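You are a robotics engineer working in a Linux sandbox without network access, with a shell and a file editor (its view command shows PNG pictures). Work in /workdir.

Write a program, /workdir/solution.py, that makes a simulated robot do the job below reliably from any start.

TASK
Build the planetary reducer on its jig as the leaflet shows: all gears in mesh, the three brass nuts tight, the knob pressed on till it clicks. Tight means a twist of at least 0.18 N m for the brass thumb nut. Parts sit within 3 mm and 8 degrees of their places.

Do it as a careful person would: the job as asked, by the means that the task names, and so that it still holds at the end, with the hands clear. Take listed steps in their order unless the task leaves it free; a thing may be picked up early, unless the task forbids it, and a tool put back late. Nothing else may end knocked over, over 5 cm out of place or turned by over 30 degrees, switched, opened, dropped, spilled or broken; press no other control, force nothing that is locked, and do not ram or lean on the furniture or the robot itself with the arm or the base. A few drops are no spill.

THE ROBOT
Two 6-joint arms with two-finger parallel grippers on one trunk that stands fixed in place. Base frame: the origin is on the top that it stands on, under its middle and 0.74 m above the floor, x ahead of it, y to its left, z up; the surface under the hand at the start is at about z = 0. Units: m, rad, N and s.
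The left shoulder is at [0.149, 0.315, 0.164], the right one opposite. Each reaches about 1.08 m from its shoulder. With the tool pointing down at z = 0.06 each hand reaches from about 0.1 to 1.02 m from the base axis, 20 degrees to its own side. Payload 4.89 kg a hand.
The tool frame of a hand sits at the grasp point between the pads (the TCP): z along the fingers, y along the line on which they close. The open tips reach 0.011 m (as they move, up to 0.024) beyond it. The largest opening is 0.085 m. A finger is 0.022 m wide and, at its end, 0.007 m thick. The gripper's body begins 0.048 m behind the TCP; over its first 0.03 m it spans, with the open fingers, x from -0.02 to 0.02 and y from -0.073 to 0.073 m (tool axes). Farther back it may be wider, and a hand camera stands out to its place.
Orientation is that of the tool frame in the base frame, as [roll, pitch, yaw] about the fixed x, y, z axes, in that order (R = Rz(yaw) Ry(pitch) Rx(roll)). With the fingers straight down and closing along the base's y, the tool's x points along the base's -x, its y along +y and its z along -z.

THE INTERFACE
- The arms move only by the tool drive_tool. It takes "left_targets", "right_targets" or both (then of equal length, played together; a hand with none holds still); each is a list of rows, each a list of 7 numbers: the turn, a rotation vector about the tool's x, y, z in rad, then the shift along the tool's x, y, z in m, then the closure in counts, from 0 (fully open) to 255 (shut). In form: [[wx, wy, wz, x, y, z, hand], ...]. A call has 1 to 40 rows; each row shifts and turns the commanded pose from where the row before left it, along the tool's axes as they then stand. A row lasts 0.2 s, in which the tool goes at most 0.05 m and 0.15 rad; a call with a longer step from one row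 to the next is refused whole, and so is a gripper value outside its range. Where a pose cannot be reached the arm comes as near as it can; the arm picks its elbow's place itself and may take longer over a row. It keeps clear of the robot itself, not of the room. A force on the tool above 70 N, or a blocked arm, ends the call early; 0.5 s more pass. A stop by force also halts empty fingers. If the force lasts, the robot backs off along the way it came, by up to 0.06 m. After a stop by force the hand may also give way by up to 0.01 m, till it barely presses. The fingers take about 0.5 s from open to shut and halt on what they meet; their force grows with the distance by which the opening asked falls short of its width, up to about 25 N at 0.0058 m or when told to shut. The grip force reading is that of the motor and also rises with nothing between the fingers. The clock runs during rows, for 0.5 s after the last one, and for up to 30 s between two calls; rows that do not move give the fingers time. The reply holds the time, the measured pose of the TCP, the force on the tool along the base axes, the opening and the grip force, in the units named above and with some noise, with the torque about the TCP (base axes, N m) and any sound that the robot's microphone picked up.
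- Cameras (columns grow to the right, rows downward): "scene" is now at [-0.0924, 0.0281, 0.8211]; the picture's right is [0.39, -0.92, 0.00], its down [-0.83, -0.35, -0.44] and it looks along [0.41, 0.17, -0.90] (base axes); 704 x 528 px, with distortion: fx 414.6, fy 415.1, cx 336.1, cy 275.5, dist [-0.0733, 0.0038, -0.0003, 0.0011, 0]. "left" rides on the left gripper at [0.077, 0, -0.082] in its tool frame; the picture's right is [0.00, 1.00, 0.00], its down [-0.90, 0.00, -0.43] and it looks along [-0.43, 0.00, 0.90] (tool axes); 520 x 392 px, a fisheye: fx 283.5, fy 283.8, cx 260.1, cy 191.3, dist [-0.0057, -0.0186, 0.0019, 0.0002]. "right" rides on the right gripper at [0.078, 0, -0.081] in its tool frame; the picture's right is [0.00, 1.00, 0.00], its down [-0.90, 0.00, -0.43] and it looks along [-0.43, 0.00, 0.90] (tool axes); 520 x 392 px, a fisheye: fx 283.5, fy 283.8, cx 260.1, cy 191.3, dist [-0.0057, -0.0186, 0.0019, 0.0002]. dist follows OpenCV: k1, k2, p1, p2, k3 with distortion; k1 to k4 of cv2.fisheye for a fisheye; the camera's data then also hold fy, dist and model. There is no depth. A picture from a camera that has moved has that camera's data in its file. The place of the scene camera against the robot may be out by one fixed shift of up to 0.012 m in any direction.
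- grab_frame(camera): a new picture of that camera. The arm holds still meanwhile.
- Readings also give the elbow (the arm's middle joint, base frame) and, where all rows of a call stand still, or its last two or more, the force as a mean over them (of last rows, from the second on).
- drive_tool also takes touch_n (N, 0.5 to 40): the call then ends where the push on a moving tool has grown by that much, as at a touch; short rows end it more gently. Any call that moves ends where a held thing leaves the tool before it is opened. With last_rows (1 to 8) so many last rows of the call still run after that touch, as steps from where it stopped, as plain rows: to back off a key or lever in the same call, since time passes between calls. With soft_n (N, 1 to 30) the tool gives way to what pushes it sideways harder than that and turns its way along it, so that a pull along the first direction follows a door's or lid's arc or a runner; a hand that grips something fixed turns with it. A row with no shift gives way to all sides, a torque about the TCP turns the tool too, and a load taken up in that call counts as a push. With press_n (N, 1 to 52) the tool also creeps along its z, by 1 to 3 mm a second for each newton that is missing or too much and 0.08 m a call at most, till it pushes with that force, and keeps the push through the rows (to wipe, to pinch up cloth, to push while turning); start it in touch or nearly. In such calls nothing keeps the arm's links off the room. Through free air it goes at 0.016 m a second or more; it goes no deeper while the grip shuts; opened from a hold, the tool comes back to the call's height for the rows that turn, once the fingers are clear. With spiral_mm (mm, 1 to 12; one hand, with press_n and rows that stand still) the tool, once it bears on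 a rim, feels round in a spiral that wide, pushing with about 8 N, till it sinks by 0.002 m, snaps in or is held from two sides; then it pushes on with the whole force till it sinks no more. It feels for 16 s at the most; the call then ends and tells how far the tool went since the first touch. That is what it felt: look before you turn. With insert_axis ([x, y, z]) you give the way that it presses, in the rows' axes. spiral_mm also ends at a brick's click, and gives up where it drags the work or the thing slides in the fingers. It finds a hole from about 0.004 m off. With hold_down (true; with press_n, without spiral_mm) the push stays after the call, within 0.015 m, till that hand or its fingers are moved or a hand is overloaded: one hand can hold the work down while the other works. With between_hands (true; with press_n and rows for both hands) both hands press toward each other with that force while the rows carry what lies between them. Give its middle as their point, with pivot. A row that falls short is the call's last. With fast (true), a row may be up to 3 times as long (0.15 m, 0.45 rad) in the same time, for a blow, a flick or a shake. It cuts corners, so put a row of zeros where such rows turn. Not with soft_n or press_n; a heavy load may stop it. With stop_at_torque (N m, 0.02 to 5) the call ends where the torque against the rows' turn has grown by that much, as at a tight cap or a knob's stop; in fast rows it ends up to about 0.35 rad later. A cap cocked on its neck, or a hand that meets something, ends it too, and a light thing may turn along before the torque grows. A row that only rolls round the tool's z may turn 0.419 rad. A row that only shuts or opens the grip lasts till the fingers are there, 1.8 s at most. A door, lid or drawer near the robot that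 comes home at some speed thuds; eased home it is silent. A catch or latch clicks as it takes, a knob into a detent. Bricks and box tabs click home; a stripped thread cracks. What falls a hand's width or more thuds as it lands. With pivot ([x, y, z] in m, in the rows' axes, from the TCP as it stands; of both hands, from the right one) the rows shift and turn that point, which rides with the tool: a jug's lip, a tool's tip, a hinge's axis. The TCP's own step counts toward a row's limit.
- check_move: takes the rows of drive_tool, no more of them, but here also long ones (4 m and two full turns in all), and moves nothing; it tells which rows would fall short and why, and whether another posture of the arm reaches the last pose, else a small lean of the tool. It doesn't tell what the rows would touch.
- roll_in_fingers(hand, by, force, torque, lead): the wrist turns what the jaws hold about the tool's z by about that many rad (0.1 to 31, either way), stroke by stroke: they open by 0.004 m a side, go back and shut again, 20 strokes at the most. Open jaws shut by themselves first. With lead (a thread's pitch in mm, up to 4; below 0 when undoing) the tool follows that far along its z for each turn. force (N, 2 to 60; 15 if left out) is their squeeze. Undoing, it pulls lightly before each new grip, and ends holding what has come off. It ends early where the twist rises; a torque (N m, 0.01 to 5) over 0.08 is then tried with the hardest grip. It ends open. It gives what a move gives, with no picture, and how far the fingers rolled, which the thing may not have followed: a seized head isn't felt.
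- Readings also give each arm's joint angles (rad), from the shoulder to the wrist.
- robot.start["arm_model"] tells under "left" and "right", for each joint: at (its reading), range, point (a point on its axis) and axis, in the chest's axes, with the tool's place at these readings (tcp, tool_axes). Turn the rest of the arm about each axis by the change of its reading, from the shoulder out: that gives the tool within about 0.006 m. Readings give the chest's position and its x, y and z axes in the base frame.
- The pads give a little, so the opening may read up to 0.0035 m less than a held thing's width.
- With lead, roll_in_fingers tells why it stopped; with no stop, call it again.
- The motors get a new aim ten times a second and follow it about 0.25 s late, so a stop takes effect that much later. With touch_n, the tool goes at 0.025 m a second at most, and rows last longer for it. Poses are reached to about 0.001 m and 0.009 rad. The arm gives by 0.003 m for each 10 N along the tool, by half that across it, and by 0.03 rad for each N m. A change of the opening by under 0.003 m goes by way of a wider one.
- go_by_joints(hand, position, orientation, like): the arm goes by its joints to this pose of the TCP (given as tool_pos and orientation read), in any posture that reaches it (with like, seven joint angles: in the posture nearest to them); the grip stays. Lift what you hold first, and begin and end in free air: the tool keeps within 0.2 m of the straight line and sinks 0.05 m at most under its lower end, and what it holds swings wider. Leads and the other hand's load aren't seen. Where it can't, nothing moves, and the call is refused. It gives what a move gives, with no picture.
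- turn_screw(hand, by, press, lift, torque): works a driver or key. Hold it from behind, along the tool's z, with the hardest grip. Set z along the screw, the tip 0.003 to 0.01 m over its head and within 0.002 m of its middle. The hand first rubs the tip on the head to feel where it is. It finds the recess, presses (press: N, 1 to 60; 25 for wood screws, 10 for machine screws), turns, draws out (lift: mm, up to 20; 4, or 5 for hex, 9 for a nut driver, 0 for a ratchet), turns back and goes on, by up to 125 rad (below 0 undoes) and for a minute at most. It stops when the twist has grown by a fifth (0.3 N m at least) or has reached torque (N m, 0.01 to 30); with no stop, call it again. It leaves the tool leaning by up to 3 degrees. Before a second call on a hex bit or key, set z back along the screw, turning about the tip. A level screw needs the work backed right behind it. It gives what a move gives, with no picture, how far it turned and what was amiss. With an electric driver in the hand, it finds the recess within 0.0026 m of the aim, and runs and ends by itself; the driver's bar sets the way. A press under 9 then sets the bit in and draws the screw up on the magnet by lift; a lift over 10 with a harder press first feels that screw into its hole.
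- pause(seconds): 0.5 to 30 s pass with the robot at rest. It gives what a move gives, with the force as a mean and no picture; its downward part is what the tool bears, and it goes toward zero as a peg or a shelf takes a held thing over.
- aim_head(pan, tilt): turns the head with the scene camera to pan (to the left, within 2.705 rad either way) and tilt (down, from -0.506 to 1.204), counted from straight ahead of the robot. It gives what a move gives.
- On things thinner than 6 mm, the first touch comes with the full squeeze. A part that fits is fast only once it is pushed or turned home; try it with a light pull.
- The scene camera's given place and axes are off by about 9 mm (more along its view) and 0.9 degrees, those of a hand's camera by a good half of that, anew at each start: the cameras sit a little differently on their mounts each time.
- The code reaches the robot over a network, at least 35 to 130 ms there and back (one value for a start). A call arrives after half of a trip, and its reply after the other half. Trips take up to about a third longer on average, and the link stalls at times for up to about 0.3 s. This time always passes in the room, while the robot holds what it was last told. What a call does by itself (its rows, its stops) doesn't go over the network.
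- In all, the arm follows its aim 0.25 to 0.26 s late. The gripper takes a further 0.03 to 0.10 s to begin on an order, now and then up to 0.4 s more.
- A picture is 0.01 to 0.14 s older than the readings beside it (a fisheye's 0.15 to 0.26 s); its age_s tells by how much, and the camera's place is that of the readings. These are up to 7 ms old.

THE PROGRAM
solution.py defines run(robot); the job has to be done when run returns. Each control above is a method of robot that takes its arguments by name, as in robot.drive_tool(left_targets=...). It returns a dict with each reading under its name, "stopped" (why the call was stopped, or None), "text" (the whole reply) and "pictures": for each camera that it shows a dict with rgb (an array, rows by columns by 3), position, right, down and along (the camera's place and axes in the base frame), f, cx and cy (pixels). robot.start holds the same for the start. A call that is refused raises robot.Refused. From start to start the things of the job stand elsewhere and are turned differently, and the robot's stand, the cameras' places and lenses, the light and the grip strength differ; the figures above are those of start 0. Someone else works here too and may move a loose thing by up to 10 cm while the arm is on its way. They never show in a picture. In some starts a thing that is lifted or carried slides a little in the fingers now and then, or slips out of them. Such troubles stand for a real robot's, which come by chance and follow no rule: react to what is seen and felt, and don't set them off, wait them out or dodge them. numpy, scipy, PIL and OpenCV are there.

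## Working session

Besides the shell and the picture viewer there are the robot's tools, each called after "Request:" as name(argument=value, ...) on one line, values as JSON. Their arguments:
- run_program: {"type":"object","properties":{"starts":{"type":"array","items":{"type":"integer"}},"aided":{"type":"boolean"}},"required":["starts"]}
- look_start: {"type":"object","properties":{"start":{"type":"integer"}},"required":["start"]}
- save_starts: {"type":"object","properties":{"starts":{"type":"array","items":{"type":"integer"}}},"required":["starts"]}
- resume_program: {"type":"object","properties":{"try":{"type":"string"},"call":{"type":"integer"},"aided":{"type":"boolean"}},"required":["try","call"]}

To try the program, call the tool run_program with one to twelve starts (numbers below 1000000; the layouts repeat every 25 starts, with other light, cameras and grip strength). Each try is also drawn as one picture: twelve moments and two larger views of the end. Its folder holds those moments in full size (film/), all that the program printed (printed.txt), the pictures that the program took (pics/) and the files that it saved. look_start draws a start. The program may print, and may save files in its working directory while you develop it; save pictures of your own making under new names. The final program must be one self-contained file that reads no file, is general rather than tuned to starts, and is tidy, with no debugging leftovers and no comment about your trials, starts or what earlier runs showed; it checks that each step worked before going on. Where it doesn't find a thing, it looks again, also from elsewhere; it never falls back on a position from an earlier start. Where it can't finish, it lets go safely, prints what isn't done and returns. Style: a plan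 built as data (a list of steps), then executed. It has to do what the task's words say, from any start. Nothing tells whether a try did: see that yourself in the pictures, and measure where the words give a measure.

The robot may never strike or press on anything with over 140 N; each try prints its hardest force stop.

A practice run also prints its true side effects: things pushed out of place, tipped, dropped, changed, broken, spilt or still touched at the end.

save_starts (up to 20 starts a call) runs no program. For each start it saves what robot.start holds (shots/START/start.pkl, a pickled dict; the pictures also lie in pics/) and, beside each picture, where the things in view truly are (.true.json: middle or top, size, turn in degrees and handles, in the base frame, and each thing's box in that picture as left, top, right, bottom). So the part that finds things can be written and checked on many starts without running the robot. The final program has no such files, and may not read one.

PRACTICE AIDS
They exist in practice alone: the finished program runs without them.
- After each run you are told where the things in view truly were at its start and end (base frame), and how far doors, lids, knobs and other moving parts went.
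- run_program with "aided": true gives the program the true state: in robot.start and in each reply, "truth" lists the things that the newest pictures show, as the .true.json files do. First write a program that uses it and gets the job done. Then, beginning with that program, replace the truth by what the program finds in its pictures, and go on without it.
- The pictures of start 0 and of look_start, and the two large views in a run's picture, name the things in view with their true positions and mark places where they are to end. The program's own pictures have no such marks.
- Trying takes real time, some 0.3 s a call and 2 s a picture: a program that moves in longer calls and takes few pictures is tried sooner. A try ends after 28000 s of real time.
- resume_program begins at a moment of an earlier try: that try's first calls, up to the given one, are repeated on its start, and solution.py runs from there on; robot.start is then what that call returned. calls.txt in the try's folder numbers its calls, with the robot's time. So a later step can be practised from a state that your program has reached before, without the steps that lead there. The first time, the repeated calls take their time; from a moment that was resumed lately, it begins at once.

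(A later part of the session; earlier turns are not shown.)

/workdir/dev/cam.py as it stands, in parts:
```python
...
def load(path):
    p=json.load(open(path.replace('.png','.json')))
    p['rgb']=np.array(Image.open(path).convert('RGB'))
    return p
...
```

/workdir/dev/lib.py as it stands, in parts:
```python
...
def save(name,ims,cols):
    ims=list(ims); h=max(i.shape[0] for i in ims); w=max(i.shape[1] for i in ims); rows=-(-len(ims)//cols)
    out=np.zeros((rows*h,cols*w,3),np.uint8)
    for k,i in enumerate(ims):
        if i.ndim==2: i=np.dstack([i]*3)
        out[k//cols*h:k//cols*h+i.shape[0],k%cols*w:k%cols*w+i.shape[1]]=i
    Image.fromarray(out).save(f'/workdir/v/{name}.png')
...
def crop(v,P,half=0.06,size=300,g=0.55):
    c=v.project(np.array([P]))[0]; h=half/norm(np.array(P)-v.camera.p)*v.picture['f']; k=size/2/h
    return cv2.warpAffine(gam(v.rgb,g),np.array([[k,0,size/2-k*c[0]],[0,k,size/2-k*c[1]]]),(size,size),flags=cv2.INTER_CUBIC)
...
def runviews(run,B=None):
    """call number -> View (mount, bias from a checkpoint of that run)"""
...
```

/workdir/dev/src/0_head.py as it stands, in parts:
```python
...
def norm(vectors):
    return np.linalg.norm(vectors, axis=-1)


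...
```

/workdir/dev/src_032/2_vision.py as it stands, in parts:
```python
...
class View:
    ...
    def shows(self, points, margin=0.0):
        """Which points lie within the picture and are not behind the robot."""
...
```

View /workdir/runs/035_start15/film.png

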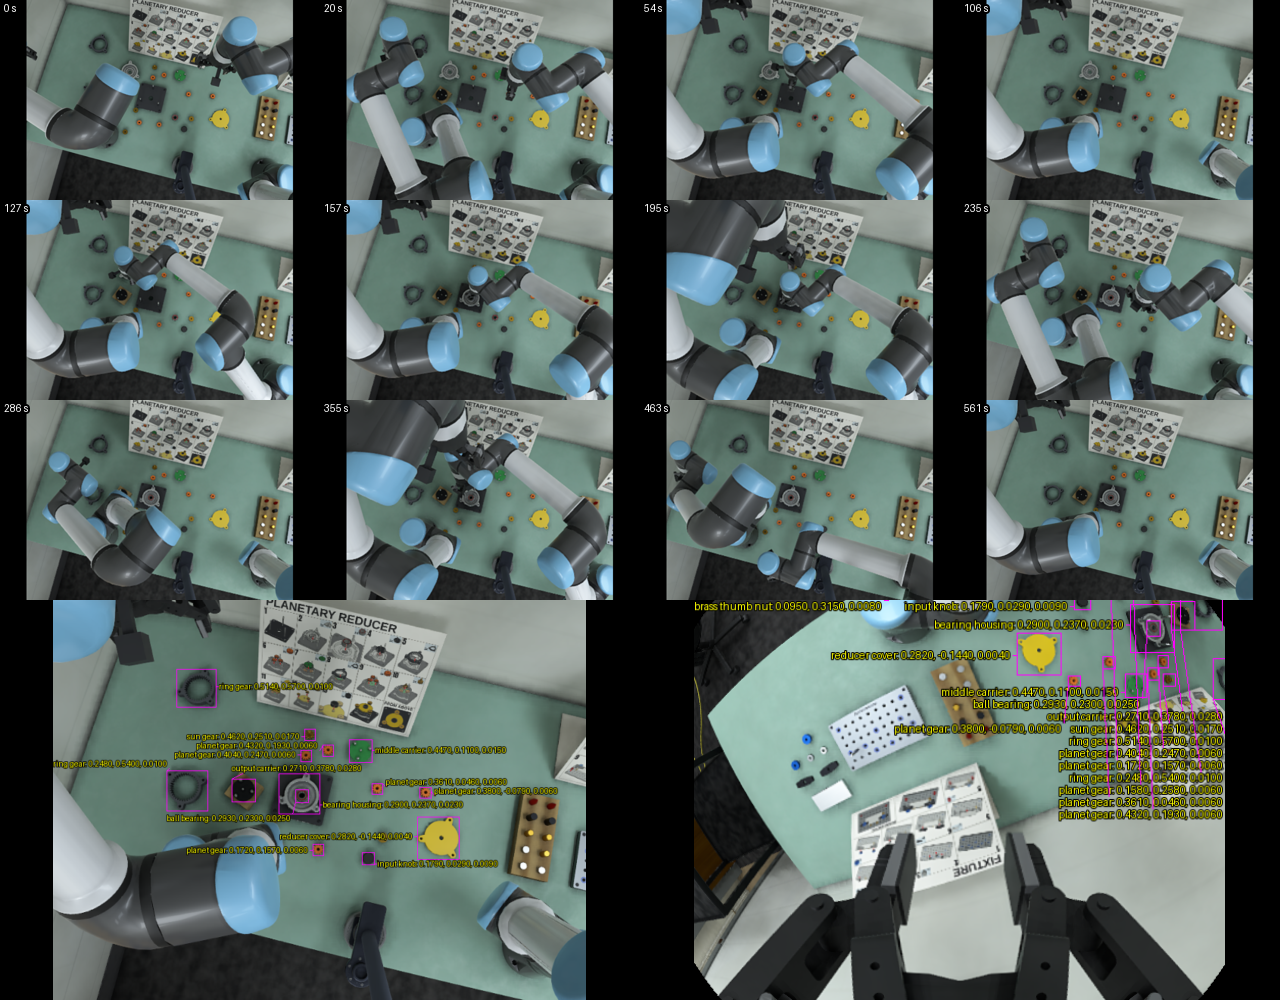

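View /workdir/runs/035_start21/film.png

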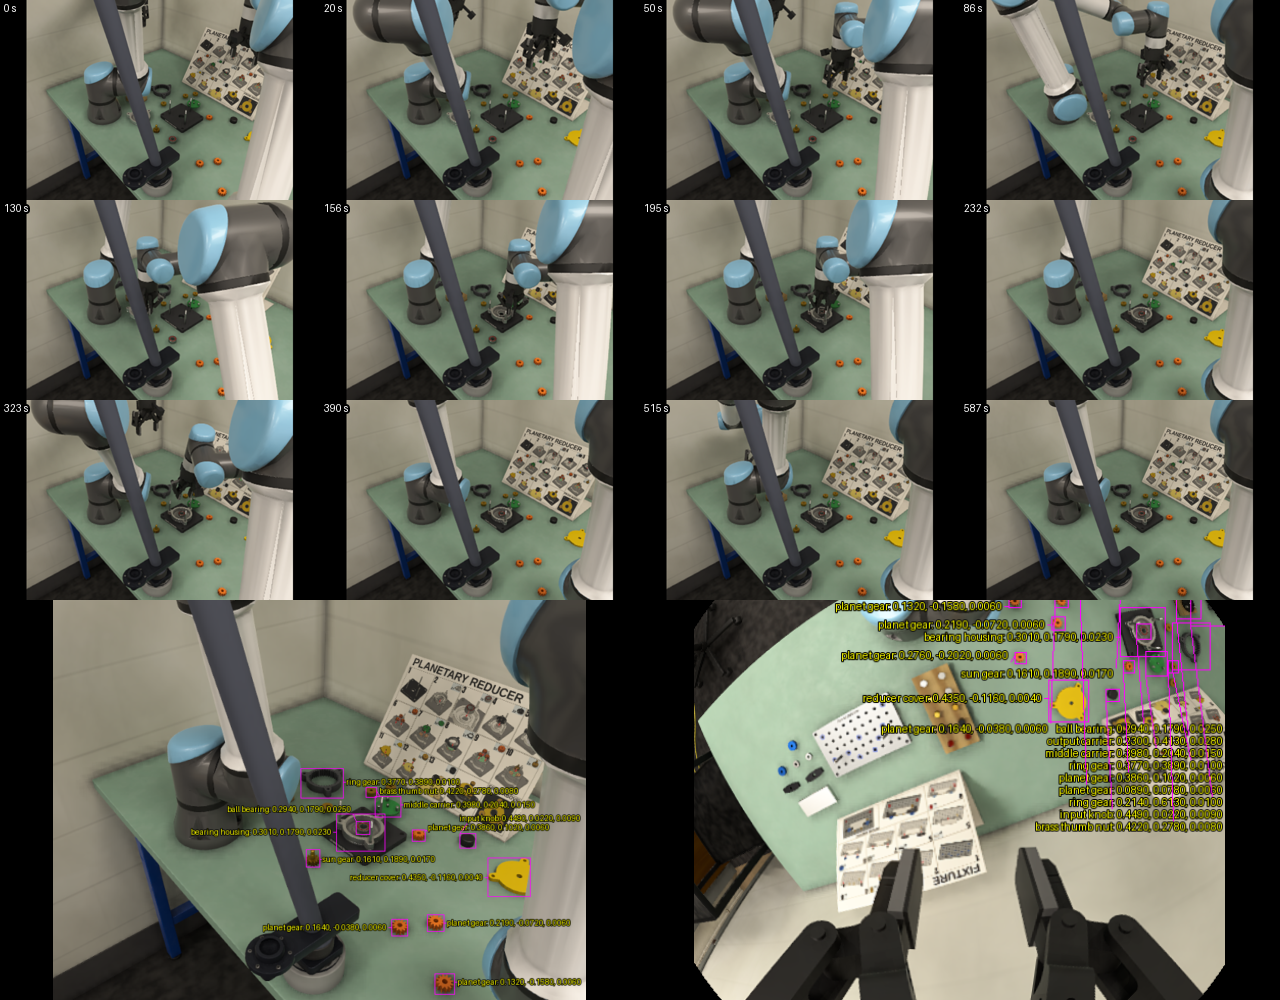

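```bash
cd /workdir; cat dev/src/3a_spotting.py dev/src/4_bench.py; cat dev/lib.py
```

```text
# ---------------------------------------------------------------- spotting parts by colour

# Bounds on the logarithms of red / green, blue / green and green, each against the bench's.
COLOURS = {
    "bench": ((-0.11, 0.085), (-0.11, 0.09), (-1.1, 0.9)),
    "dark": ((0.06, 0.27), (-0.05, 0.25), (-4.0, -0.3)),
    "black": ((0.03, 0.3), (-0.15, 0.3), (-4.0, -0.55)),
    "grey": ((0.09, 0.3), (-0.03, 0.2), (-0.9, 0.9)),
    "reddish": ((0.17, 1.5), (-0.15, 0.25), (-2.5, 0.9)),
    "orange": ((0.5, 1.5), (-1.2, -0.05), (-2.0, 0.6)),
    "brass": ((0.15, 0.52), (-1.5, -0.3), (-2.0, 0.9)),
    "yellow": ((0.15, 0.45), (-4.0, -0.6), (-0.6, 0.9)),
    "green": ((-2.0, -0.2), (-1.5, -0.08), (-1.5, 0.6)),
}
# Colour, inner and outer radius and height of the face that a kind turns up; large kinds first.
# A sun gear passes for a nut and a toppled carrier for a knob until they are seen from close by.
FACES = {
    "jig": ("dark", 0.016, 0.066, 0.012),
    "cover": ("yellow", 0.007, 0.044, 0.006),
    "housing": ("grey", 0.010, 0.044, 0.015),
    "middle carrier": ("green", 0.005, 0.0295, 0.017),
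    "output carrier": ("black", 0.005, 0.0295, 0.025),
    "ring": ("dark", 0.035, 0.044, 0.017),
    "planet": ("orange", 0.005, 0.0125, 0.010),
    "bearing": ("reddish", 0.008, 0.015, 0.011),
    "nut": ("brass", 0.004, 0.013, 0.012),
    "knob": ("black", 0.0, 0.015, 0.015),
}
ALIKE = {"nut": ["sun"], "knob": ["output carrier"]}
SURE = 0.76
CELL = 0.002
CORNER = np.array([-0.12, -0.6])
GRID = np.stack(np.meshgrid(np.arange(-0.12, 0.9, CELL), np.arange(-0.6, 1.1, CELL), [MAT],
                            indexing="ij"), -1)[:, :, 0]


def face_of(kind):
    return FACES["nut" if kind == "sun" else kind]


def against_bench(view):
    """The picture's colours as COLOURS counts them; the commonest greenish one is the bench's."""
    red, green, blue = np.log(cv2.GaussianBlur(view.rgb, (0, 0), 0.8) + 4).transpose(2, 0, 1)
    colours = np.dstack([red - green, blue - green, green])
    some = colours[::2, ::2].reshape(-1, 3)
    some = some[(some[:, 0] + some[:, 1] < -0.18) & (np.abs(some[:, :2] + 0.17).max(1) < 0.27) & (some[:, 2] > 3.6)]
    if len(some) < 100:
        raise Trouble("the picture shows no bench")
    counts, reds, blues = np.histogram2d(some[:, 0], some[:, 1], bins=36)
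    i, j = np.unravel_index(cv2.GaussianBlur(counts, (0, 0), 1).argmax(), counts.shape)
    return colours - np.median(some[norm(some[:, :2] - [reds[i], blues[j]]) < 0.06], axis=0)


def has_colour(colours, name):
    return cv2.inRange(colours, *zip(*COLOURS[name])) > 0


class Plan:
    """A picture laid flat on the bench's grid."""

    def __init__(self, view):
        self.eye = view.camera.p
        reach = 1.2 * self.eye[2]
        first, last = (np.maximum((self.eye[:2] + side - CORNER) / CELL, 0).astype(int) for side in (-reach, reach))
        self.window = np.s_[first[0]:last[0], first[1]:last[1]]
        self.points = GRID[self.window]
        self.colours = view.sample(against_bench(view), view.project(self.points))
        coarse = view.shows(self.points[1::3, 1::3], 0.02)
        self.seen = cv2.resize(coarse.astype(np.uint8), self.points.shape[1::-1]) > 0
        self.seen &= norm(self.points[..., :2] - self.eye[:2]) < reach
        self.bare = self.seen & has_colour(self.colours, "bench")

    def at_height(self, z):
        """Where the lines of sight to the cells pass this height."""
        return self.points + (self.eye - self.points) * z / self.eye[2]

    def outline(self, centre, radius, height, bottom=0.0):
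        """The cells that an upright cylinder hides."""
        mask = np.zeros(self.seen.shape, np.uint8)
        for z in np.linspace(bottom, height, 4):
            scale = self.eye[2] / (self.eye[2] - z)
            cell = (self.eye + scale * (centre - self.eye) - self.points[0, 0]) / CELL
            cv2.circle(mask, (int(16 * cell[1]), int(16 * cell[0])), int(16 * scale * radius / CELL), 1, -1, shift=4)
        return mask > 0

    def share(self, mask, inner, outer):
        """The mask's share of a ring round each cell."""
        steps = np.arange(-int(outer / CELL), int(outer / CELL) + 1) * CELL
        radii = np.hypot(steps, steps[:, None])
        ring = ((radii >= inner) & (radii <= outer)).astype(np.float32)
        return cv2.filter2D(mask.astype(np.float32), -1, ring / ring.sum(), borderType=cv2.BORDER_CONSTANT)

    def squareness(self, place):
        """How a dark square plate at this place is turned, within a quarter turn."""
        dark = cv2.GaussianBlur(has_colour(self.colours, "dark").astype(np.float32), (0, 0), 2)
        along_x, along_y = np.gradient(dark)
        slopes = (along_x + 1j * along_y)[self.outline(place, 0.09, JIG_TOP) & self.seen]
        return np.angle(np.sum(slopes ** 4)) / 4

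    def place_of(self, point, height):
        """Where a thing stands whose face at this height hides this point of the bench."""
        return (point + (self.eye - point) * height / self.eye[2]) * [1, 1, 0]

    def spot(self, kind):
        """Yields the place and merit of what has this kind's face and bare bench around it."""
        colour, inner, outer, height = FACES[kind]
        scale = self.eye[2] / (self.eye[2] - height)
        coloured = has_colour(self.colours, colour) & self.seen
        face = self.share(coloured, inner * scale, outer * scale - 0.001)
        match = face - 0.6 * self.share(coloured, outer * scale + 0.001, outer * scale + 0.008)
        if kind == "ring":
            match -= 0.6 * self.share(~self.bare, 0, inner * scale - 0.008)
        while match.max() > 0.42:
            cell = np.unravel_index(match.argmax(), match.shape)
            place = self.place_of(self.points[cell], height)
            match[self.outline(place, 1.7 * outer, height, height)] = 0
            body = self.outline(place, SHAPES[kind].radius + 0.002, height)
            rim = self.outline(place, SHAPES[kind].radius + 0.012, height) & ~body
            if self.seen[rim].mean() > 0.5:
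                rim &= self.seen
                merit = min(face[cell] + 0.1, 1) * (0.2 + 0.8 * self.bare[rim].mean() - 1.2 * coloured[rim].mean())
                if merit > SURE:
                    self.seen &= ~self.outline(place, outer + 0.002, height)
                    yield place, float(merit)

    def patches(self, kind, cells=None):
        """Yields the place and merit of each patch of its colour, or of these cells, that might be this kind."""
        colour, inner, outer, height = face_of(kind)
        coloured = (has_colour(self.colours, colour) if cells is None else cells) & self.seen
        coloured = cv2.morphologyEx(coloured.astype(np.uint8), cv2.MORPH_OPEN, np.ones((3, 3)))
        _, labels, sizes, middles = cv2.connectedComponentsWithStats(coloured)
        fill = sizes[:, cv2.CC_STAT_AREA] * CELL ** 2 / (np.pi * (outer ** 2 - inner ** 2))
        for label in np.flatnonzero((fill > 0.3) & (fill < 2.6)):
            near, far = (cv2.dilate((labels == label).astype(np.uint8), np.ones((n, n))) for n in (5, 11))
            around = self.bare[far > near].mean()
            if around > 0.4:
                column, row = np.round(middles[label]).astype(int)
                yield self.place_of(self.points[row, column], height), float(SURE * around * min(fill[label] * 2, 1))


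# ---------------------------------------------------------------- the bench

@dataclass(eq=False)
class Part:
    """A loose part as last seen; known once its outline was fitted from close by.

    A stray is anything that has turned up on the bare bench and is only taken for this kind.
    """
    kind: str
    pose: Pose
    merit: float = 1.0
    known: bool = False
    stray: bool = False

    @property
    def middle(self):
        return self.pose.apply(SHAPES[self.kind].height / 2 * UP)

    @property
    def face(self):
        return face_of(self.kind)

    @property
    def stands(self):
        """Whether it is upright on the bench itself."""
        return self.pose.tilt < 0.1 and self.pose.p[2] < 0.004

    @property
    def may_be(self):
        return [self.kind] if self.known else [self.kind, *ALIKE.get(self.kind, ())]

    def columns(self):
        """Upright cylinders (x, y, radius, top) that hold it."""
        shape = SHAPES[self.kind]
        if not self.stands:
            rims = self.pose.apply(shape.rims[:, :3])
            rims = rims[np.argsort(-rims[:, 2])]
            cells, highest = np.unique(np.round(rims[:, :2] / 0.014) @ [1, 1j], return_index=True)
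            return [(0.014 * cell.real, 0.014 * cell.imag, 0.01, top) for cell, top in zip(cells, rims[highest, 2])]
        if shape.radius < STUD_RADIUS or not self.known:
            return [(*self.pose.p[:2], shape.radius, shape.height)]
        ears = self.pose.apply(STUD_RADIUS * heading(THIRDS))
        return [(*self.pose.p[:2], 0.044, shape.height)] + [(*ear[:2], 0.009, shape.height) for ear in ears]


class Bench:
    """What is known of the bench: where it is bare, its walls, the jig and the loose parts.

    stack lists the (kind, pose) of what is built; sought is the kind that anything new on the bench is taken for.
    """
    LOW_THING, TALL_THING, LEAFLET_SLOPE, OWN_ROOM = 0.05, 0.26, 1.7, 0.33

    def __init__(self, walls, feet):
        self.walls, self.feet = walls, feet
        self.jig, self.mapped = None, False
        self.stack, self.sought = [], None
        self.forget()

    @property
    def stack_top(self):
        return max([JIG_TOP] + [pose.p[2] + SHAPES[kind].height for kind, pose in self.stack])

    def built(self):
        """The (shape, pose) of the jig and of the stack's upper parts."""
        return [(SHAPES["jig"], self.jig)] + [(SHAPES[kind], pose) for kind, pose in self.stack[-6:]]

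    def forget(self):
        self.bare = np.zeros(GRID.shape[:2], bool)
        self.parts = []
        self.update()

    def sure_parts(self):
        return [part for part in self.parts if part.merit > SURE]

    def jig_gap(self, points):
        """Level distance from the jig's plate; below 0 over it."""
        beyond = np.abs(self.jig.inverse().apply(points)[..., :2] - JIG_MIDDLE) - JIG_HALF
        return norm(np.maximum(beyond, 0)) + np.minimum(beyond.max(-1), 0)

    def take_in(self, view):
        """Adds what a picture from above shows and drops the parts that it shows to be gone."""
        if view.camera.p[2] < STUD_TOP + 0.025:
            return
        plan = Plan(view)
        if self.jig is not None:
            plan.seen &= ~plan.outline(self.jig.p, 0.064, self.stack_top)
            for z in (0, JIG_TOP):
                plan.seen &= self.jig_gap(plan.at_height(z)) > 0.002
        bare = cv2.erode(plan.bare.astype(np.uint8), np.ones((2, 2))) > 0
        self.bare[plan.window] |= bare & (self.tall[plan.window] > 0) if self.mapped else bare
        for part in list(self.parts):
            colour, _, outer, height = part.face
            cells = plan.outline(part.middle, outer, height, height)
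            there = ~plan.bare if part.stray or not part.stands else has_colour(plan.colours, colour)
            if cells.any() and plan.seen[cells].mean() > 0.8 and there[cells].mean() < 0.2:
                self.parts.remove(part)
        for finder in (plan.spot, plan.patches):
            for kind in list(FACES)[self.jig is not None:]:
                for place, merit in finder(kind):
                    self.note(Part(kind, Pose.level(*place), merit))
        if self.sought:
            self.note_strays(plan)
        self.update()

    def note_strays(self, plan):
        """Lists what hides bench that was bare, unless a known thing accounts for it."""
        fresh = self.bare[plan.window] & ~plan.bare
        for z in (0.01, 0.02, 0.035):
            fresh &= self.low[self.cells(plan.at_height(z))] > 0.002
        for part in self.sure_parts():
            fresh &= ~plan.outline(part.middle, SHAPES[part.kind].radius + 0.003, SHAPES[part.kind].height)
        for place, merit in plan.patches(self.sought, fresh):
            self.parts = [part for part in self.parts if not part.stray or norm(part.pose.p - place) > 0.02]
            self.parts.append(Part(self.sought, Pose.level(*place), merit, stray=True))

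    def note(self, new):
        """Lists a sighting, unless a likelier or larger part stands in its place."""
        def rank(part):
            return part.merit > SURE, part.face[2], part.merit

        if ball_gaps(np.array([[*new.pose.p, 0]]), self.feet)[0] < 0.015:
            return
        rivals = [part for part in self.parts
                  if norm((part.middle - new.middle)[:2]) < 0.9 * max(part.face[2], new.face[2]) + 0.008]
        if new.merit <= SURE:
            rivals = [part for part in rivals if part.merit > SURE or part.kind == new.kind]
        if not any(rank(part) > rank(new) or part.known for part in rivals):
            self.parts = [part for part in self.parts if part not in rivals] + [new]

    def confirm(self, part):
        """Lists a part whose outline was fitted, in the place of all sightings there."""
        def stays(other):
            under = other.merit > SURE and other.kind != part.kind and not part.stands and part.face[2] > 0.03
            return under or norm((other.middle - part.middle)[:2]) > max(0.02, 0.8 * part.face[2])

        self.parts = [*filter(stays, self.parts), part]
        self.update()

    def cells(self, points):
        cells = np.clip(np.round((points[..., :2] - CORNER) / CELL).astype(int), 0, np.array(self.bare.shape) - 1)
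        return cells[..., 0], cells[..., 1]

    def tall_gap(self, points):
        return self.tall[self.cells(points)]

    def signed_distance(self, taken):
        inside, outside = (cv2.distanceTransform(m.astype(np.uint8), cv2.DIST_L2, 5) for m in (taken, ~taken))
        return np.clip((outside - inside) * CELL, -1, 1)

    def paint(self, cells, part, value):
        """Sets the cells under and just round a part."""
        shape = SHAPES[part.kind]
        row, column = np.round((part.middle[:2] - CORNER) / CELL).astype(int).tolist()
        cv2.circle(cells.view(np.uint8), (column, row), int((shape.radius + 0.004 + 0.2 * shape.height) / CELL), value, -1)

    def take_away(self, part):
        self.parts.remove(part)
        self.paint(self.bare, part, 1)
        self.update()

    def update(self):
        """Whatever is neither bare bench nor a known thing counts as an obstacle.

        Once the bench is mapped the walls and the tall things stay, for a low view can see under them.
        """
        unknown = cv2.morphologyEx((~self.bare).astype(np.uint8), cv2.MORPH_CLOSE, np.ones((3, 3)))
        for part in self.sure_parts():
            self.paint(unknown, part, 0)
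        if self.jig is not None:
            unknown[self.jig_gap(GRID) < 0.008] = 0
        self.unknown = cv2.morphologyEx(unknown, cv2.MORPH_OPEN, np.ones((5, 5))) > 0
        self.low = self.signed_distance(self.unknown)
        if self.mapped:
            return
        for axis in (0, 1):
            wide = np.flatnonzero(self.bare.sum(1 - axis) * CELL > 0.08)
            if len(wide):
                self.walls[axis] = max(self.walls[axis], CORNER[axis] + wide[-1] * CELL - 0.02)
        broad = cv2.morphologyEx(unknown, cv2.MORPH_CLOSE, np.ones((9, 9)))
        broad = cv2.morphologyEx(broad, cv2.MORPH_OPEN, np.ones((55, 55)))
        broad[GRID[..., 0] < self.OWN_ROOM] = 0
        self.tall = self.signed_distance(broad > 0)

    def gaps(self, balls, ignore=None):
        """Each ball's gap to the nearest thing.  Broad obstacles may lean back like the leaflet.

        ignore is a part, or the jig for what is stacked on it.
        """
        centres, z = balls[..., :3], balls[..., 2]
        low, tall = self.low[self.cells(centres)], self.tall_gap(centres)
        gaps = [(self.walls - centres[..., :2]).min(-1), np.maximum(low, z - self.LOW_THING),
                np.maximum((z + self.LEAFLET_SLOPE * tall) / np.hypot(1, self.LEAFLET_SLOPE), z - self.TALL_THING)]
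        columns = [column for part in self.sure_parts() if part is not ignore for column in part.columns()]
        if self.jig is not None:
            gaps.append(np.maximum(self.jig_gap(centres), z - JIG_TOP))
            columns += [(*stud[:2], 0.003, STUD_TOP) for stud in self.jig.apply(STUD_RADIUS * heading(THIRDS))]
            if isinstance(ignore, Part) and self.jig_gap(ignore.middle) < 0.03:
                near = z < self.stack_top + 0.05
                for shape, pose in self.built()[1:]:
                    gaps.append(np.ones(z.shape))
                    gaps[-1][near] = shape.gaps(pose.inverse().apply(centres[near]))
            elif ignore is not self.jig:
                columns.append((*self.jig.p[:2], 0.065, self.stack_top))
        for x, y, radius, top in columns:
            aside, above = np.hypot(centres[..., 0] - x, centres[..., 1] - y) - radius, z - top
            gaps.append(np.where((aside > 0) & (above > 0), np.hypot(aside, above), np.maximum(aside, above)))
        return np.min(gaps, axis=0) - balls[..., 3]
import glob,json,os,pickle,sys,time
from PIL import Image
from mont import mont
for _f in sorted(glob.glob('/workdir/dev/src/*.py')): exec(compile(open(_f).read(),_f,'exec'))
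_C=np.array([[0,1,0],[-0.9036,0,-0.4284],[-0.4284,0,0.9036]])
def loadpic(path):
    p=json.load(open(path.replace('.png','.json'))); p['rgb']=np.array(Image.open(path).convert('RGB')); return p
def mkview(path,mount=np.zeros(6),width=OPEN):
    p=loadpic(path); A=np.array([p['right'],p['down'],p['along']]); R=Rotation.from_matrix(A.T@_C).as_matrix()
    tool=Pose(np.array(p['position'])-R@CAMERA_IN_TOOL,R); b=hand_balls(width); b[:,:3]=tool.apply(b[:,:3])
    v=View(p,mount,tool,b); v.path=path; return v
def overlay(v,items,k=4,half=None,g=0.6,size=380,centre=None):
    pts=[];cols=[]
    for it in items:
        try: t=v.trace(it[0],it[1],1.5,*it[2:])
        except Trouble: continue
        pts.append(t.pixels-t.offset[:,None]*t.normals); cols+=[((0,255,255) if o else (255,0,255)) if w>0.5 and abs(d)<0.9 else (255,0,0) for w,d,o in zip(t.weight,t.offset,t.outline)]
    if not pts: return cv2.resize(v.picture['rgb'],(size,size))
    pts=np.vstack(pts); c=(pts.min(0)+pts.max(0))/2; half=half or (pts.max(0)-pts.min(0)).max()/2+10; k=size/2/half
    M=np.array([[k,0,size/2-k*c[0]],[0,k,size/2-k*c[1]]])
    im=cv2.warpAffine((255*(v.rgb/255)**g).astype(np.uint8),M,(size,size),flags=cv2.INTER_CUBIC)
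    for p,col in zip(pts,cols): cv2.circle(im,tuple(np.round((p*k+M[:,2])*16).astype(int)),12,col,-1,cv2.LINE_AA,4)
    return im
def contours(views,shape,pose):
    """per (z, radius band) estimate of dr, dz"""
    rows=[]
    for v in views:
        t=v.trace(shape,pose,3)
        e=np.array([np.argmin(norm(shape.rims[:,:3]-q)) for q in t.points]); on=norm(shape.rims[e,:3]-t.points)<1e-9
        out=np.cross(np.c_[shape.rims[e,3:5],np.zeros(len(e))],UP)
        P=pose.apply(t.points); b=v.project(P)
        jr=((v.project(P+out@pose.R.T*1e-3)-b)*t.normals).sum(1); jz=((v.project(P+pose.R[:,2]*1e-3)-b)*t.normals).sum(1)
        rows.append(np.c_[t.points[:,2],norm(t.points[:,:2]),jr,jz,t.offset,t.weight,t.outline][on])
    return np.vstack(rows)
def report(rows,bands):
    for z in np.unique(rows[:,0]):
        for a,b in zip(bands[:-1],bands[1:]):
            m=rows[(rows[:,0]==z)&(rows[:,1]>=a/1000)&(rows[:,1]<b/1000)&(rows[:,5]>0.5)]
            if len(m)>15:
                s=least_squares(lambda x:np.r_[m[:,2:4]@x-m[:,4],0.3*x],[0,0],loss='cauchy',f_scale=0.3)
                print(f'   z={z*1000:.1f} r {a}-{b}: n={len(m)} grow {s.x[0]:+.2f} dz {s.x[1]:+.2f} res {np.median(np.abs(s.fun)):.2f}')
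from scipy.spatial import cKDTree
def tune(make,x0,sets,freedom=None,rounds=4,prior=2.0):
    """sets: list of [views,pose,mount or None]; x in mm"""
    freedom=ON_BENCH if freedom is None else freedom
    x=np.array(x0,float)
    for r in range(rounds):
        S=make(*x/1000); data=[]
        for s in sets:
            s[1]=fit(s[0],S,s[1],freedom,mount=s[2]).pose
            for v in s[0]: data.append((v,s[1],v.trace(S,s[1],3 if r<2 else 1.5),s))
        def res(S2):
            out=[]
            for v,pose,t,_ in data:
                pts,px,nm,o=v.edges(S2,pose)
                base=t.pixels-t.offset[:,None]*t.normals
                d,i=cKDTree(np.c_[px,nm*3]).query(np.c_[base,t.normals*3])
                out.append(np.where(d<2,((px[i]-base)*nm[i]).sum(1)*np.sign((nm[i]*t.normals).sum(1)),0))
            return np.concatenate(out)
        Jm=np.array([(res(make(*(x+0.2*e)/1000))-res(make(*(x-0.2*e)/1000)))/0.4 for e in np.eye(len(x))]).T
        cols=[]
        for s in sets:
            for k in np.flatnonzero(np.r_[freedom,np.ones(6)*(s[2] is not None)]):
                c=[]
                for v,pose,t,s2 in data:
                    if s2 is not s: c.append(np.zeros(len(t.points))); continue
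                    e=np.zeros(12); e[k]=1e-4; b=v.project(pose.apply(t.points))
                    if s[2] is not None: v.set_mount(s[2]+e[6:])
                    c.append(((v.project(Pose(pose.p+e[:3],turned(e[3:6])@pose.R).apply(t.points))-b)*t.normals).sum(1)*10)
                    if s[2] is not None: v.set_mount(s[2])
                cols.append(np.concatenate(c))
        A=np.c_[Jm,np.array(cols).T]; y=np.concatenate([t.offset for _,_,t,_ in data]); w=np.sqrt(np.concatenate([t.weight*np.where(t.outline,1,.4) for _,_,t,_ in data]))
        s=least_squares(lambda u:np.r_[w*(A@u-y),u/prior],np.zeros(A.shape[1]),loss='cauchy',f_scale=0.4 if r>1 else 1)
        x+=s.x[:len(x)]; print(np.round(x,2),'med',np.median(np.abs(s.fun)).round(3))
    return make(*x/1000)

def loadviews(path,mounts=None):
    out=[]
    for tag,hand,pic,p,R,balls in pickle.load(open(path,'rb')):
        v=View(pic,(mounts or {}).get(hand,np.zeros(6)),Pose(p,R),balls); v.tag,v.hand=tag,hand; out.append(v)
    return out
def save(name,ims,cols):
    ims=list(ims); h=max(i.shape[0] for i in ims); w=max(i.shape[1] for i in ims); rows=-(-len(ims)//cols)
    out=np.zeros((rows*h,cols*w,3),np.uint8)
    for k,i in enumerate(ims):
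        if i.ndim==2: i=np.dstack([i]*3)
        out[k//cols*h:k//cols*h+i.shape[0],k%cols*w:k%cols*w+i.shape[1]]=i
    Image.fromarray(out).save(f'/workdir/v/{name}.png')
def gam(a,g=0.6): return (255*(np.clip(a,0,255)/255)**g).astype(np.uint8)
def crop(v,P,half=0.06,size=300,g=0.55):
    c=v.project(np.array([P]))[0]; h=half/norm(np.array(P)-v.camera.p)*v.picture['f']; k=size/2/h
    return cv2.warpAffine(gam(v.rgb,g),np.array([[k,0,size/2-k*c[0]],[0,k,size/2-k*c[1]]]),(size,size),flags=cv2.INTER_CUBIC)
NAMES={'bearing housing':'housing','ball bearing':'bearing','output carrier':'output carrier','middle carrier':'middle carrier','sun gear':'sun','reducer cover':'cover','ring gear':'ring','planet gear':'planet','input knob':'knob','brass thumb nut':'nut'}
def truth(k):
    T={}
    for f in glob.glob(f'/workdir/shots/{k}/pics/*.true.json'):
        for t in json.load(open(f))['things']:
            c=np.array(t.get('centre') or t.get('top')); T[(t['name'],tuple(np.round(c,3)))]=t
    return T
def drawmap(bench,k=1):
    im=np.where(bench.unknown[...,None],np.where(bench.tall[...,None]<0,[120,40,40],[60,60,60]),[200,220,200]).astype(np.uint8); im=np.ascontiguousarray(im[::-1,::-1]); H,W=im.shape[:2]
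    if bench.jig is not None: im[(bench.jig_gap(GRID)<0)[::-1,::-1]]=(0,0,120)
    for p in bench.parts:
        r,c=((p.middle[:2]-CORNER)/CELL); c,r=int(W-1-c),int(H-1-r); col=(0,120,0) if p.merit>SURE else (255,0,255)
        cv2.circle(im,(c,r),int(p.face[2]/CELL),col,1); 
        if p.merit>SURE: cv2.putText(im,p.kind[:3],(c-10,r+4),0,0.4,(200,0,0),1)
    return im[60:,60:]
def closeups(path='/workdir/runs/010_start7/close.pkl'):
    G={}
    for kind,p,hand,m,pic,tp,tR,balls in pickle.load(open(path,'rb')):
        v=View(pic,m,Pose(tp,tR),balls); v.hand=hand; v.mount=m; G.setdefault((kind,*np.round(p[:2],3).tolist()),[]).append(v)
    return G
def loadstate(path):
    import io,zlib,base64
    class U(pickle.Unpickler):
        def persistent_load(s,k): return None if k in('None','ROBOT') else SHAPES[k[6:]] if k.startswith('shape:') else globals()[k]
    n,obj=U(io.BytesIO(zlib.decompress(base64.b64decode(open('/workdir/runs/'+path).read().split('\n')[1])))).load()
    b=obj[0].bench; b.tall=b.signed_distance(b.tall_mask); b.update(); return obj
def note(*a): pass
def pics(run,hand='right'): return sorted(glob.glob(f'/workdir/runs/{run}/pics/*_{hand}.png'))
import re
def runviews(run,B=None):
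    """call number -> View (mount, bias from a checkpoint of that run)"""
    L=open(f'/workdir/runs/{run}/log.txt').read().split('\n')
    if B is None: B=loadstate(run+'/'+os.path.basename(sorted(glob.glob(f'/workdir/runs/{run}/state_*'))[0]))[0]
    last={}; out={}; shots={'left':[],'right':[]}; step=None; kind=None
    for i,l in enumerate(L):
        if '# STEP' in l: step=int(l.split()[2])
        m=re.search(r' p\[(.*?)\] o\[(.*?)\].* w([0-9.]+)',l)
        if m and not l.startswith(' '):
            h='left' if 'left' in l.split(' p[')[0] else 'right'
            last[h]=(Pose(np.array([float(x) for x in m.group(1).split()])/1000+getattr(B,h).bias,Rotation.from_euler('xyz',np.radians([float(x) for x in m.group(2).split()])).as_matrix()),float(m.group(3)))
        m=re.match(r'(\d+) pic (left|right)',l)
        if m: shots[m.group(2)].append((int(m.group(1)),last.get(m.group(2)),step,L[i+1]))
    class Lazy(dict):
        def __getitem__(s,n):
            h,path,(tool,w),step,nxt=dict.__getitem__(s,n); b=hand_balls(w); b[:,:3]=tool.apply(b[:,:3])
            v=View(loadpic(path),getattr(B,h).mount,tool,b); v.hand,v.width,v.step,v.next=h,w,step,nxt; return v
    out=Lazy()
    for h in shots:
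        for (n,t,step,nxt),path in zip(shots[h],pics(run,h)[-len(shots[h]):] if shots[h] else []): out[n]=(h,path,t,step,nxt)
    return B,out
def at_call(run,call=None):
    """Builder with the bench of the step's checkpoint and the arms as at this call (default: first TROUBLE)"""
    L=open(f'/workdir/runs/{run}/log.txt').read().split('\n'); last={}; step=0; grip=None
    for l in L:
        if '# STEP' in l: step=int(l.split()[2])
        if call is None and 'TROUBLE' in l and 'clear way' in l: break
        m=re.search(r' p\[(.*?)\] o\[(.*?)\].* w([0-9.]+)',l)
        if m and not l.startswith(' '):
            if call is not None and int(l.split()[0])>call: break
            last['left' if 'left' in l.split(' p[')[0] else 'right']=m
    B=loadstate(f'{run}/state_{step}.b64')[0]
    for h,m in last.items():
        a=getattr(B,h); a.at=a.aim=Pose(np.array([float(x) for x in m.group(1).split()])/1000+a.bias,Rotation.from_euler('xyz',np.radians([float(x) for x in m.group(2).split()])).as_matrix())
        a.width=float(m.group(3)); q=a.chain.inverse([a.at],margin=0); a.q=q if q is not None else a.q
    return B,step
def upgrade(B):
    if not hasattr(B.bench,'stack'): B.bench.stack=B.__dict__.pop('stack'); B.bench.sought=None; B.astray=None; B.failed=[]; B.bench.__dict__.pop('stack_top',None)
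    B.__dict__.setdefault('tumbled',set())
    return B
_ls=loadstate
def loadstate(path):
    o=_ls(path); upgrade(o[0]); return o
```

```bash
cd /workdir; cat > dev/e18.py <<'E'
ims=[]
for run,P in (('035_start15',(0.271,0.378,0.03)),('035_start21',(0.23,0.413,0.03))):
    B,V=runviews(run); P=np.array(P); c=[]
    for n in V:
        v=V[n]
        if v.shows(P[None])[0]: c.append((norm(v.camera.p-P),n))
    c.sort(); print(run,[(round(d,2),n) for d,n in c])
    ims+=[crop(V[n],P,0.065,320) for d,n in c[:4]]
    print([(p.kind,np.round(p.pose.p,3).tolist(),round(p.merit,2)) for p in B.bench.parts if norm(p.pose.p-P)<0.09])
save('a',ims,4)
E
dev/py dev/e18.py; python3 - <<'E'
import glob,json
for k in range(25):
    T={}
    for f in glob.glob(f'/workdir/shots/{k}/pics/*.true.json'):
        for t in json.load(open(f))['things']:
            if 'output' in t['name'] or 'block' in t['name'] or 'stand' in t['name']: T[t['name']]=(t.get('centre') or t.get('top'),t.get('size'))
    print(k,T)
E
```

```text
0 {'output carrier': ([0.298, 0.29, 0.019], [0.059, 0.059, 0.038])}
1 {'output carrier': ([0.206, 0.241, 0.019], [0.059, 0.059, 0.038])}
2 {'output carrier': ([0.156, 0.307, 0.019], [0.059, 0.059, 0.038])}
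3 {'output carrier': ([0.297, 0.701, 0.019], [0.059, 0.059, 0.038])}
4 {'output carrier': ([0.275, 0.263, 0.019], [0.059, 0.059, 0.038])}
5 {'output carrier': ([0.189, 0.541, 0.019], [0.059, 0.059, 0.038])}
6 {'output carrier': ([0.342, 0.673, 0.019], [0.059, 0.059, 0.038])}
7 {'output carrier': ([0.109, 0.036, 0.019], [0.059, 0.059, 0.038])}
8 {'output carrier': ([0.132, 0.288, 0.019], [0.059, 0.059, 0.038])}
9 {'output carrier': ([0.243, 0.365, 0.018], [0.059, 0.059, 0.038])}
10 {'output carrier': ([0.172, 0.513, 0.018], [0.059, 0.059, 0.038])}
11 {'output carrier': ([0.221, 0.365, 0.019], [0.059, 0.059, 0.038])}
12 {'output carrier': ([0.481, 0.505, 0.019], [0.059, 0.059, 0.038])}
13 {}
14 {}
15 {}
16 {}
17 {}
18 {}
19 {}
20 {}
21 {}
22 {}
23 {}
24 {}
python3.13: can't open file '/workdir/dev/dev/e18.py': [Errno 2] No such file or directory
```

View /workdir/v/a.png

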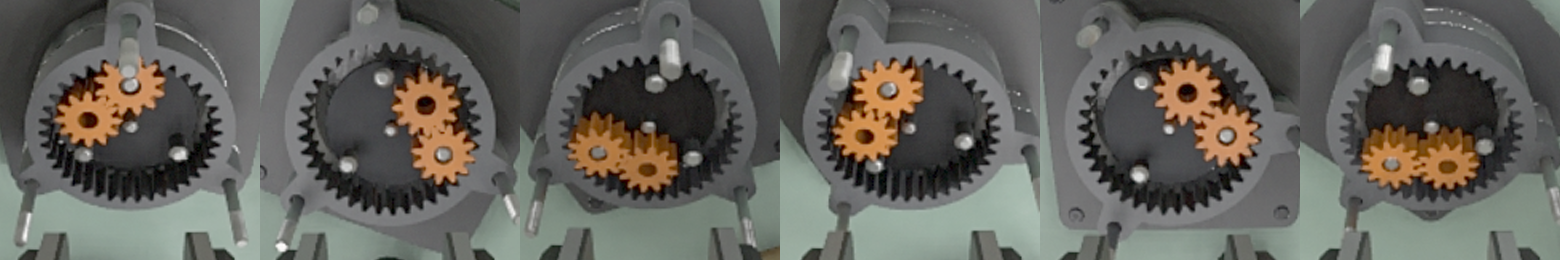

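```bash
cd /workdir; dev/py e18.py
```

```text
Traceback (most recent call last):
  File "/workdir/dev/e18.py", line 3, in <module>
    B,V=runviews(run); P=np.array(P); c=[]
        ^^^^^^^^
NameError: name 'runviews' is not defined
```

View /workdir/v/a.png

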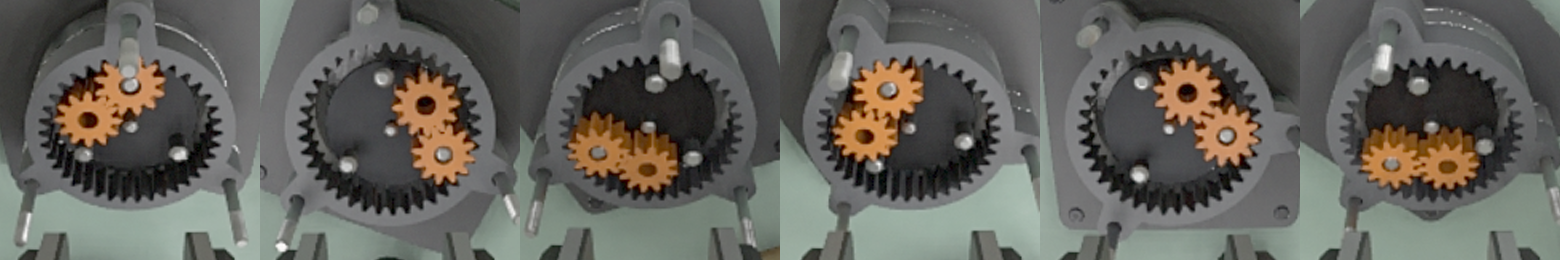

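```bash
cd /workdir; cat dev/py; sed -i '1i from lib import *' dev/e18.py; dev/py e18.py
```

```text
#!/bin/bash
cd /workdir/dev; PYTHONPATH=/workdir/dev:$PYTHONPATH PYTHONDONTWRITEBYTECODE=1 python3 "$@"
035_start15 [(np.float64(0.14), 46), (np.float64(0.15), 39), (np.float64(0.19), 102), (np.float64(0.21), 114), (np.float64(0.21), 164), (np.float64(0.21), 125), (np.float64(0.22), 118), (np.float64(0.22), 121), (np.float64(0.22), 167), (np.float64(0.24), 105), (np.float64(0.25), 19), (np.float64(0.27), 23), (np.float64(0.3), 59), (np.float64(0.3), 30), (np.float64(0.3), 48), (np.float64(0.31), 169), (np.float64(0.32), 123), (np.float64(0.32), 32), (np.float64(0.32), 21), (np.float64(0.36), 128), (np.float64(0.37), 86), (np.float64(0.37), 2), (np.float64(0.39), 141), (np.float64(0.41), 14), (np.float64(0.41), 98), (np.float64(0.44), 157), (np.float64(0.44), 143), (np.float64(0.47), 16), (np.float64(0.47), 100), (np.float64(0.5), 138), (np.float64(0.53), 152), (np.float64(0.53), 12), (np.float64(0.53), 96), (np.float64(0.65), 136), (np.float64(0.69), 94), (np.float64(0.69), 10)]
[('nut', [0.293, 0.344, 0.0], 0.4), ('nut', [0.314, 0.407, 0.0], 0.29)]
035_start21 [(np.float64(0.15), 139), (np.float64(0.18), 160), (np.float64(0.2), 135), (np.float64(0.21), 34), (np.float64(0.22), 109), (np.float64(0.23), 85), (np.float64(0.23), 164), (np.float64(0.26), 151), (np.float64(0.26), 166), (np.float64(0.28), 154), (np.float64(0.29), 18), (np.float64(0.32), 22), (np.float64(0.33), 111), (np.float64(0.34), 96), (np.float64(0.34), 6), (np.float64(0.36), 61), (np.float64(0.36), 47), (np.float64(0.37), 117), (np.float64(0.37), 63), (np.float64(0.38), 115), (np.float64(0.39), 92), (np.float64(0.39), 2), (np.float64(0.39), 31), (np.float64(0.39), 175), (np.float64(0.4), 130), (np.float64(0.4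), 20), (np.float64(0.42), 104), (np.float64(0.42), 14), (np.float64(0.46), 132), (np.float64(0.49), 106), (np.float64(0.49), 16), (np.float64(0.5), 87), (np.float64(0.52), 127), (np.float64(0.56), 102), (np.float64(0.56), 12), (np.float64(0.68), 125), (np.float64(0.72), 10), (np.float64(0.72), 100)]
[('nut', [0.208, 0.384, 0.0], 0.31), ('nut', [0.256, 0.451, 0.0], 0.29), ('nut', [0.253, 0.373, 0.0], 0.36)]
```

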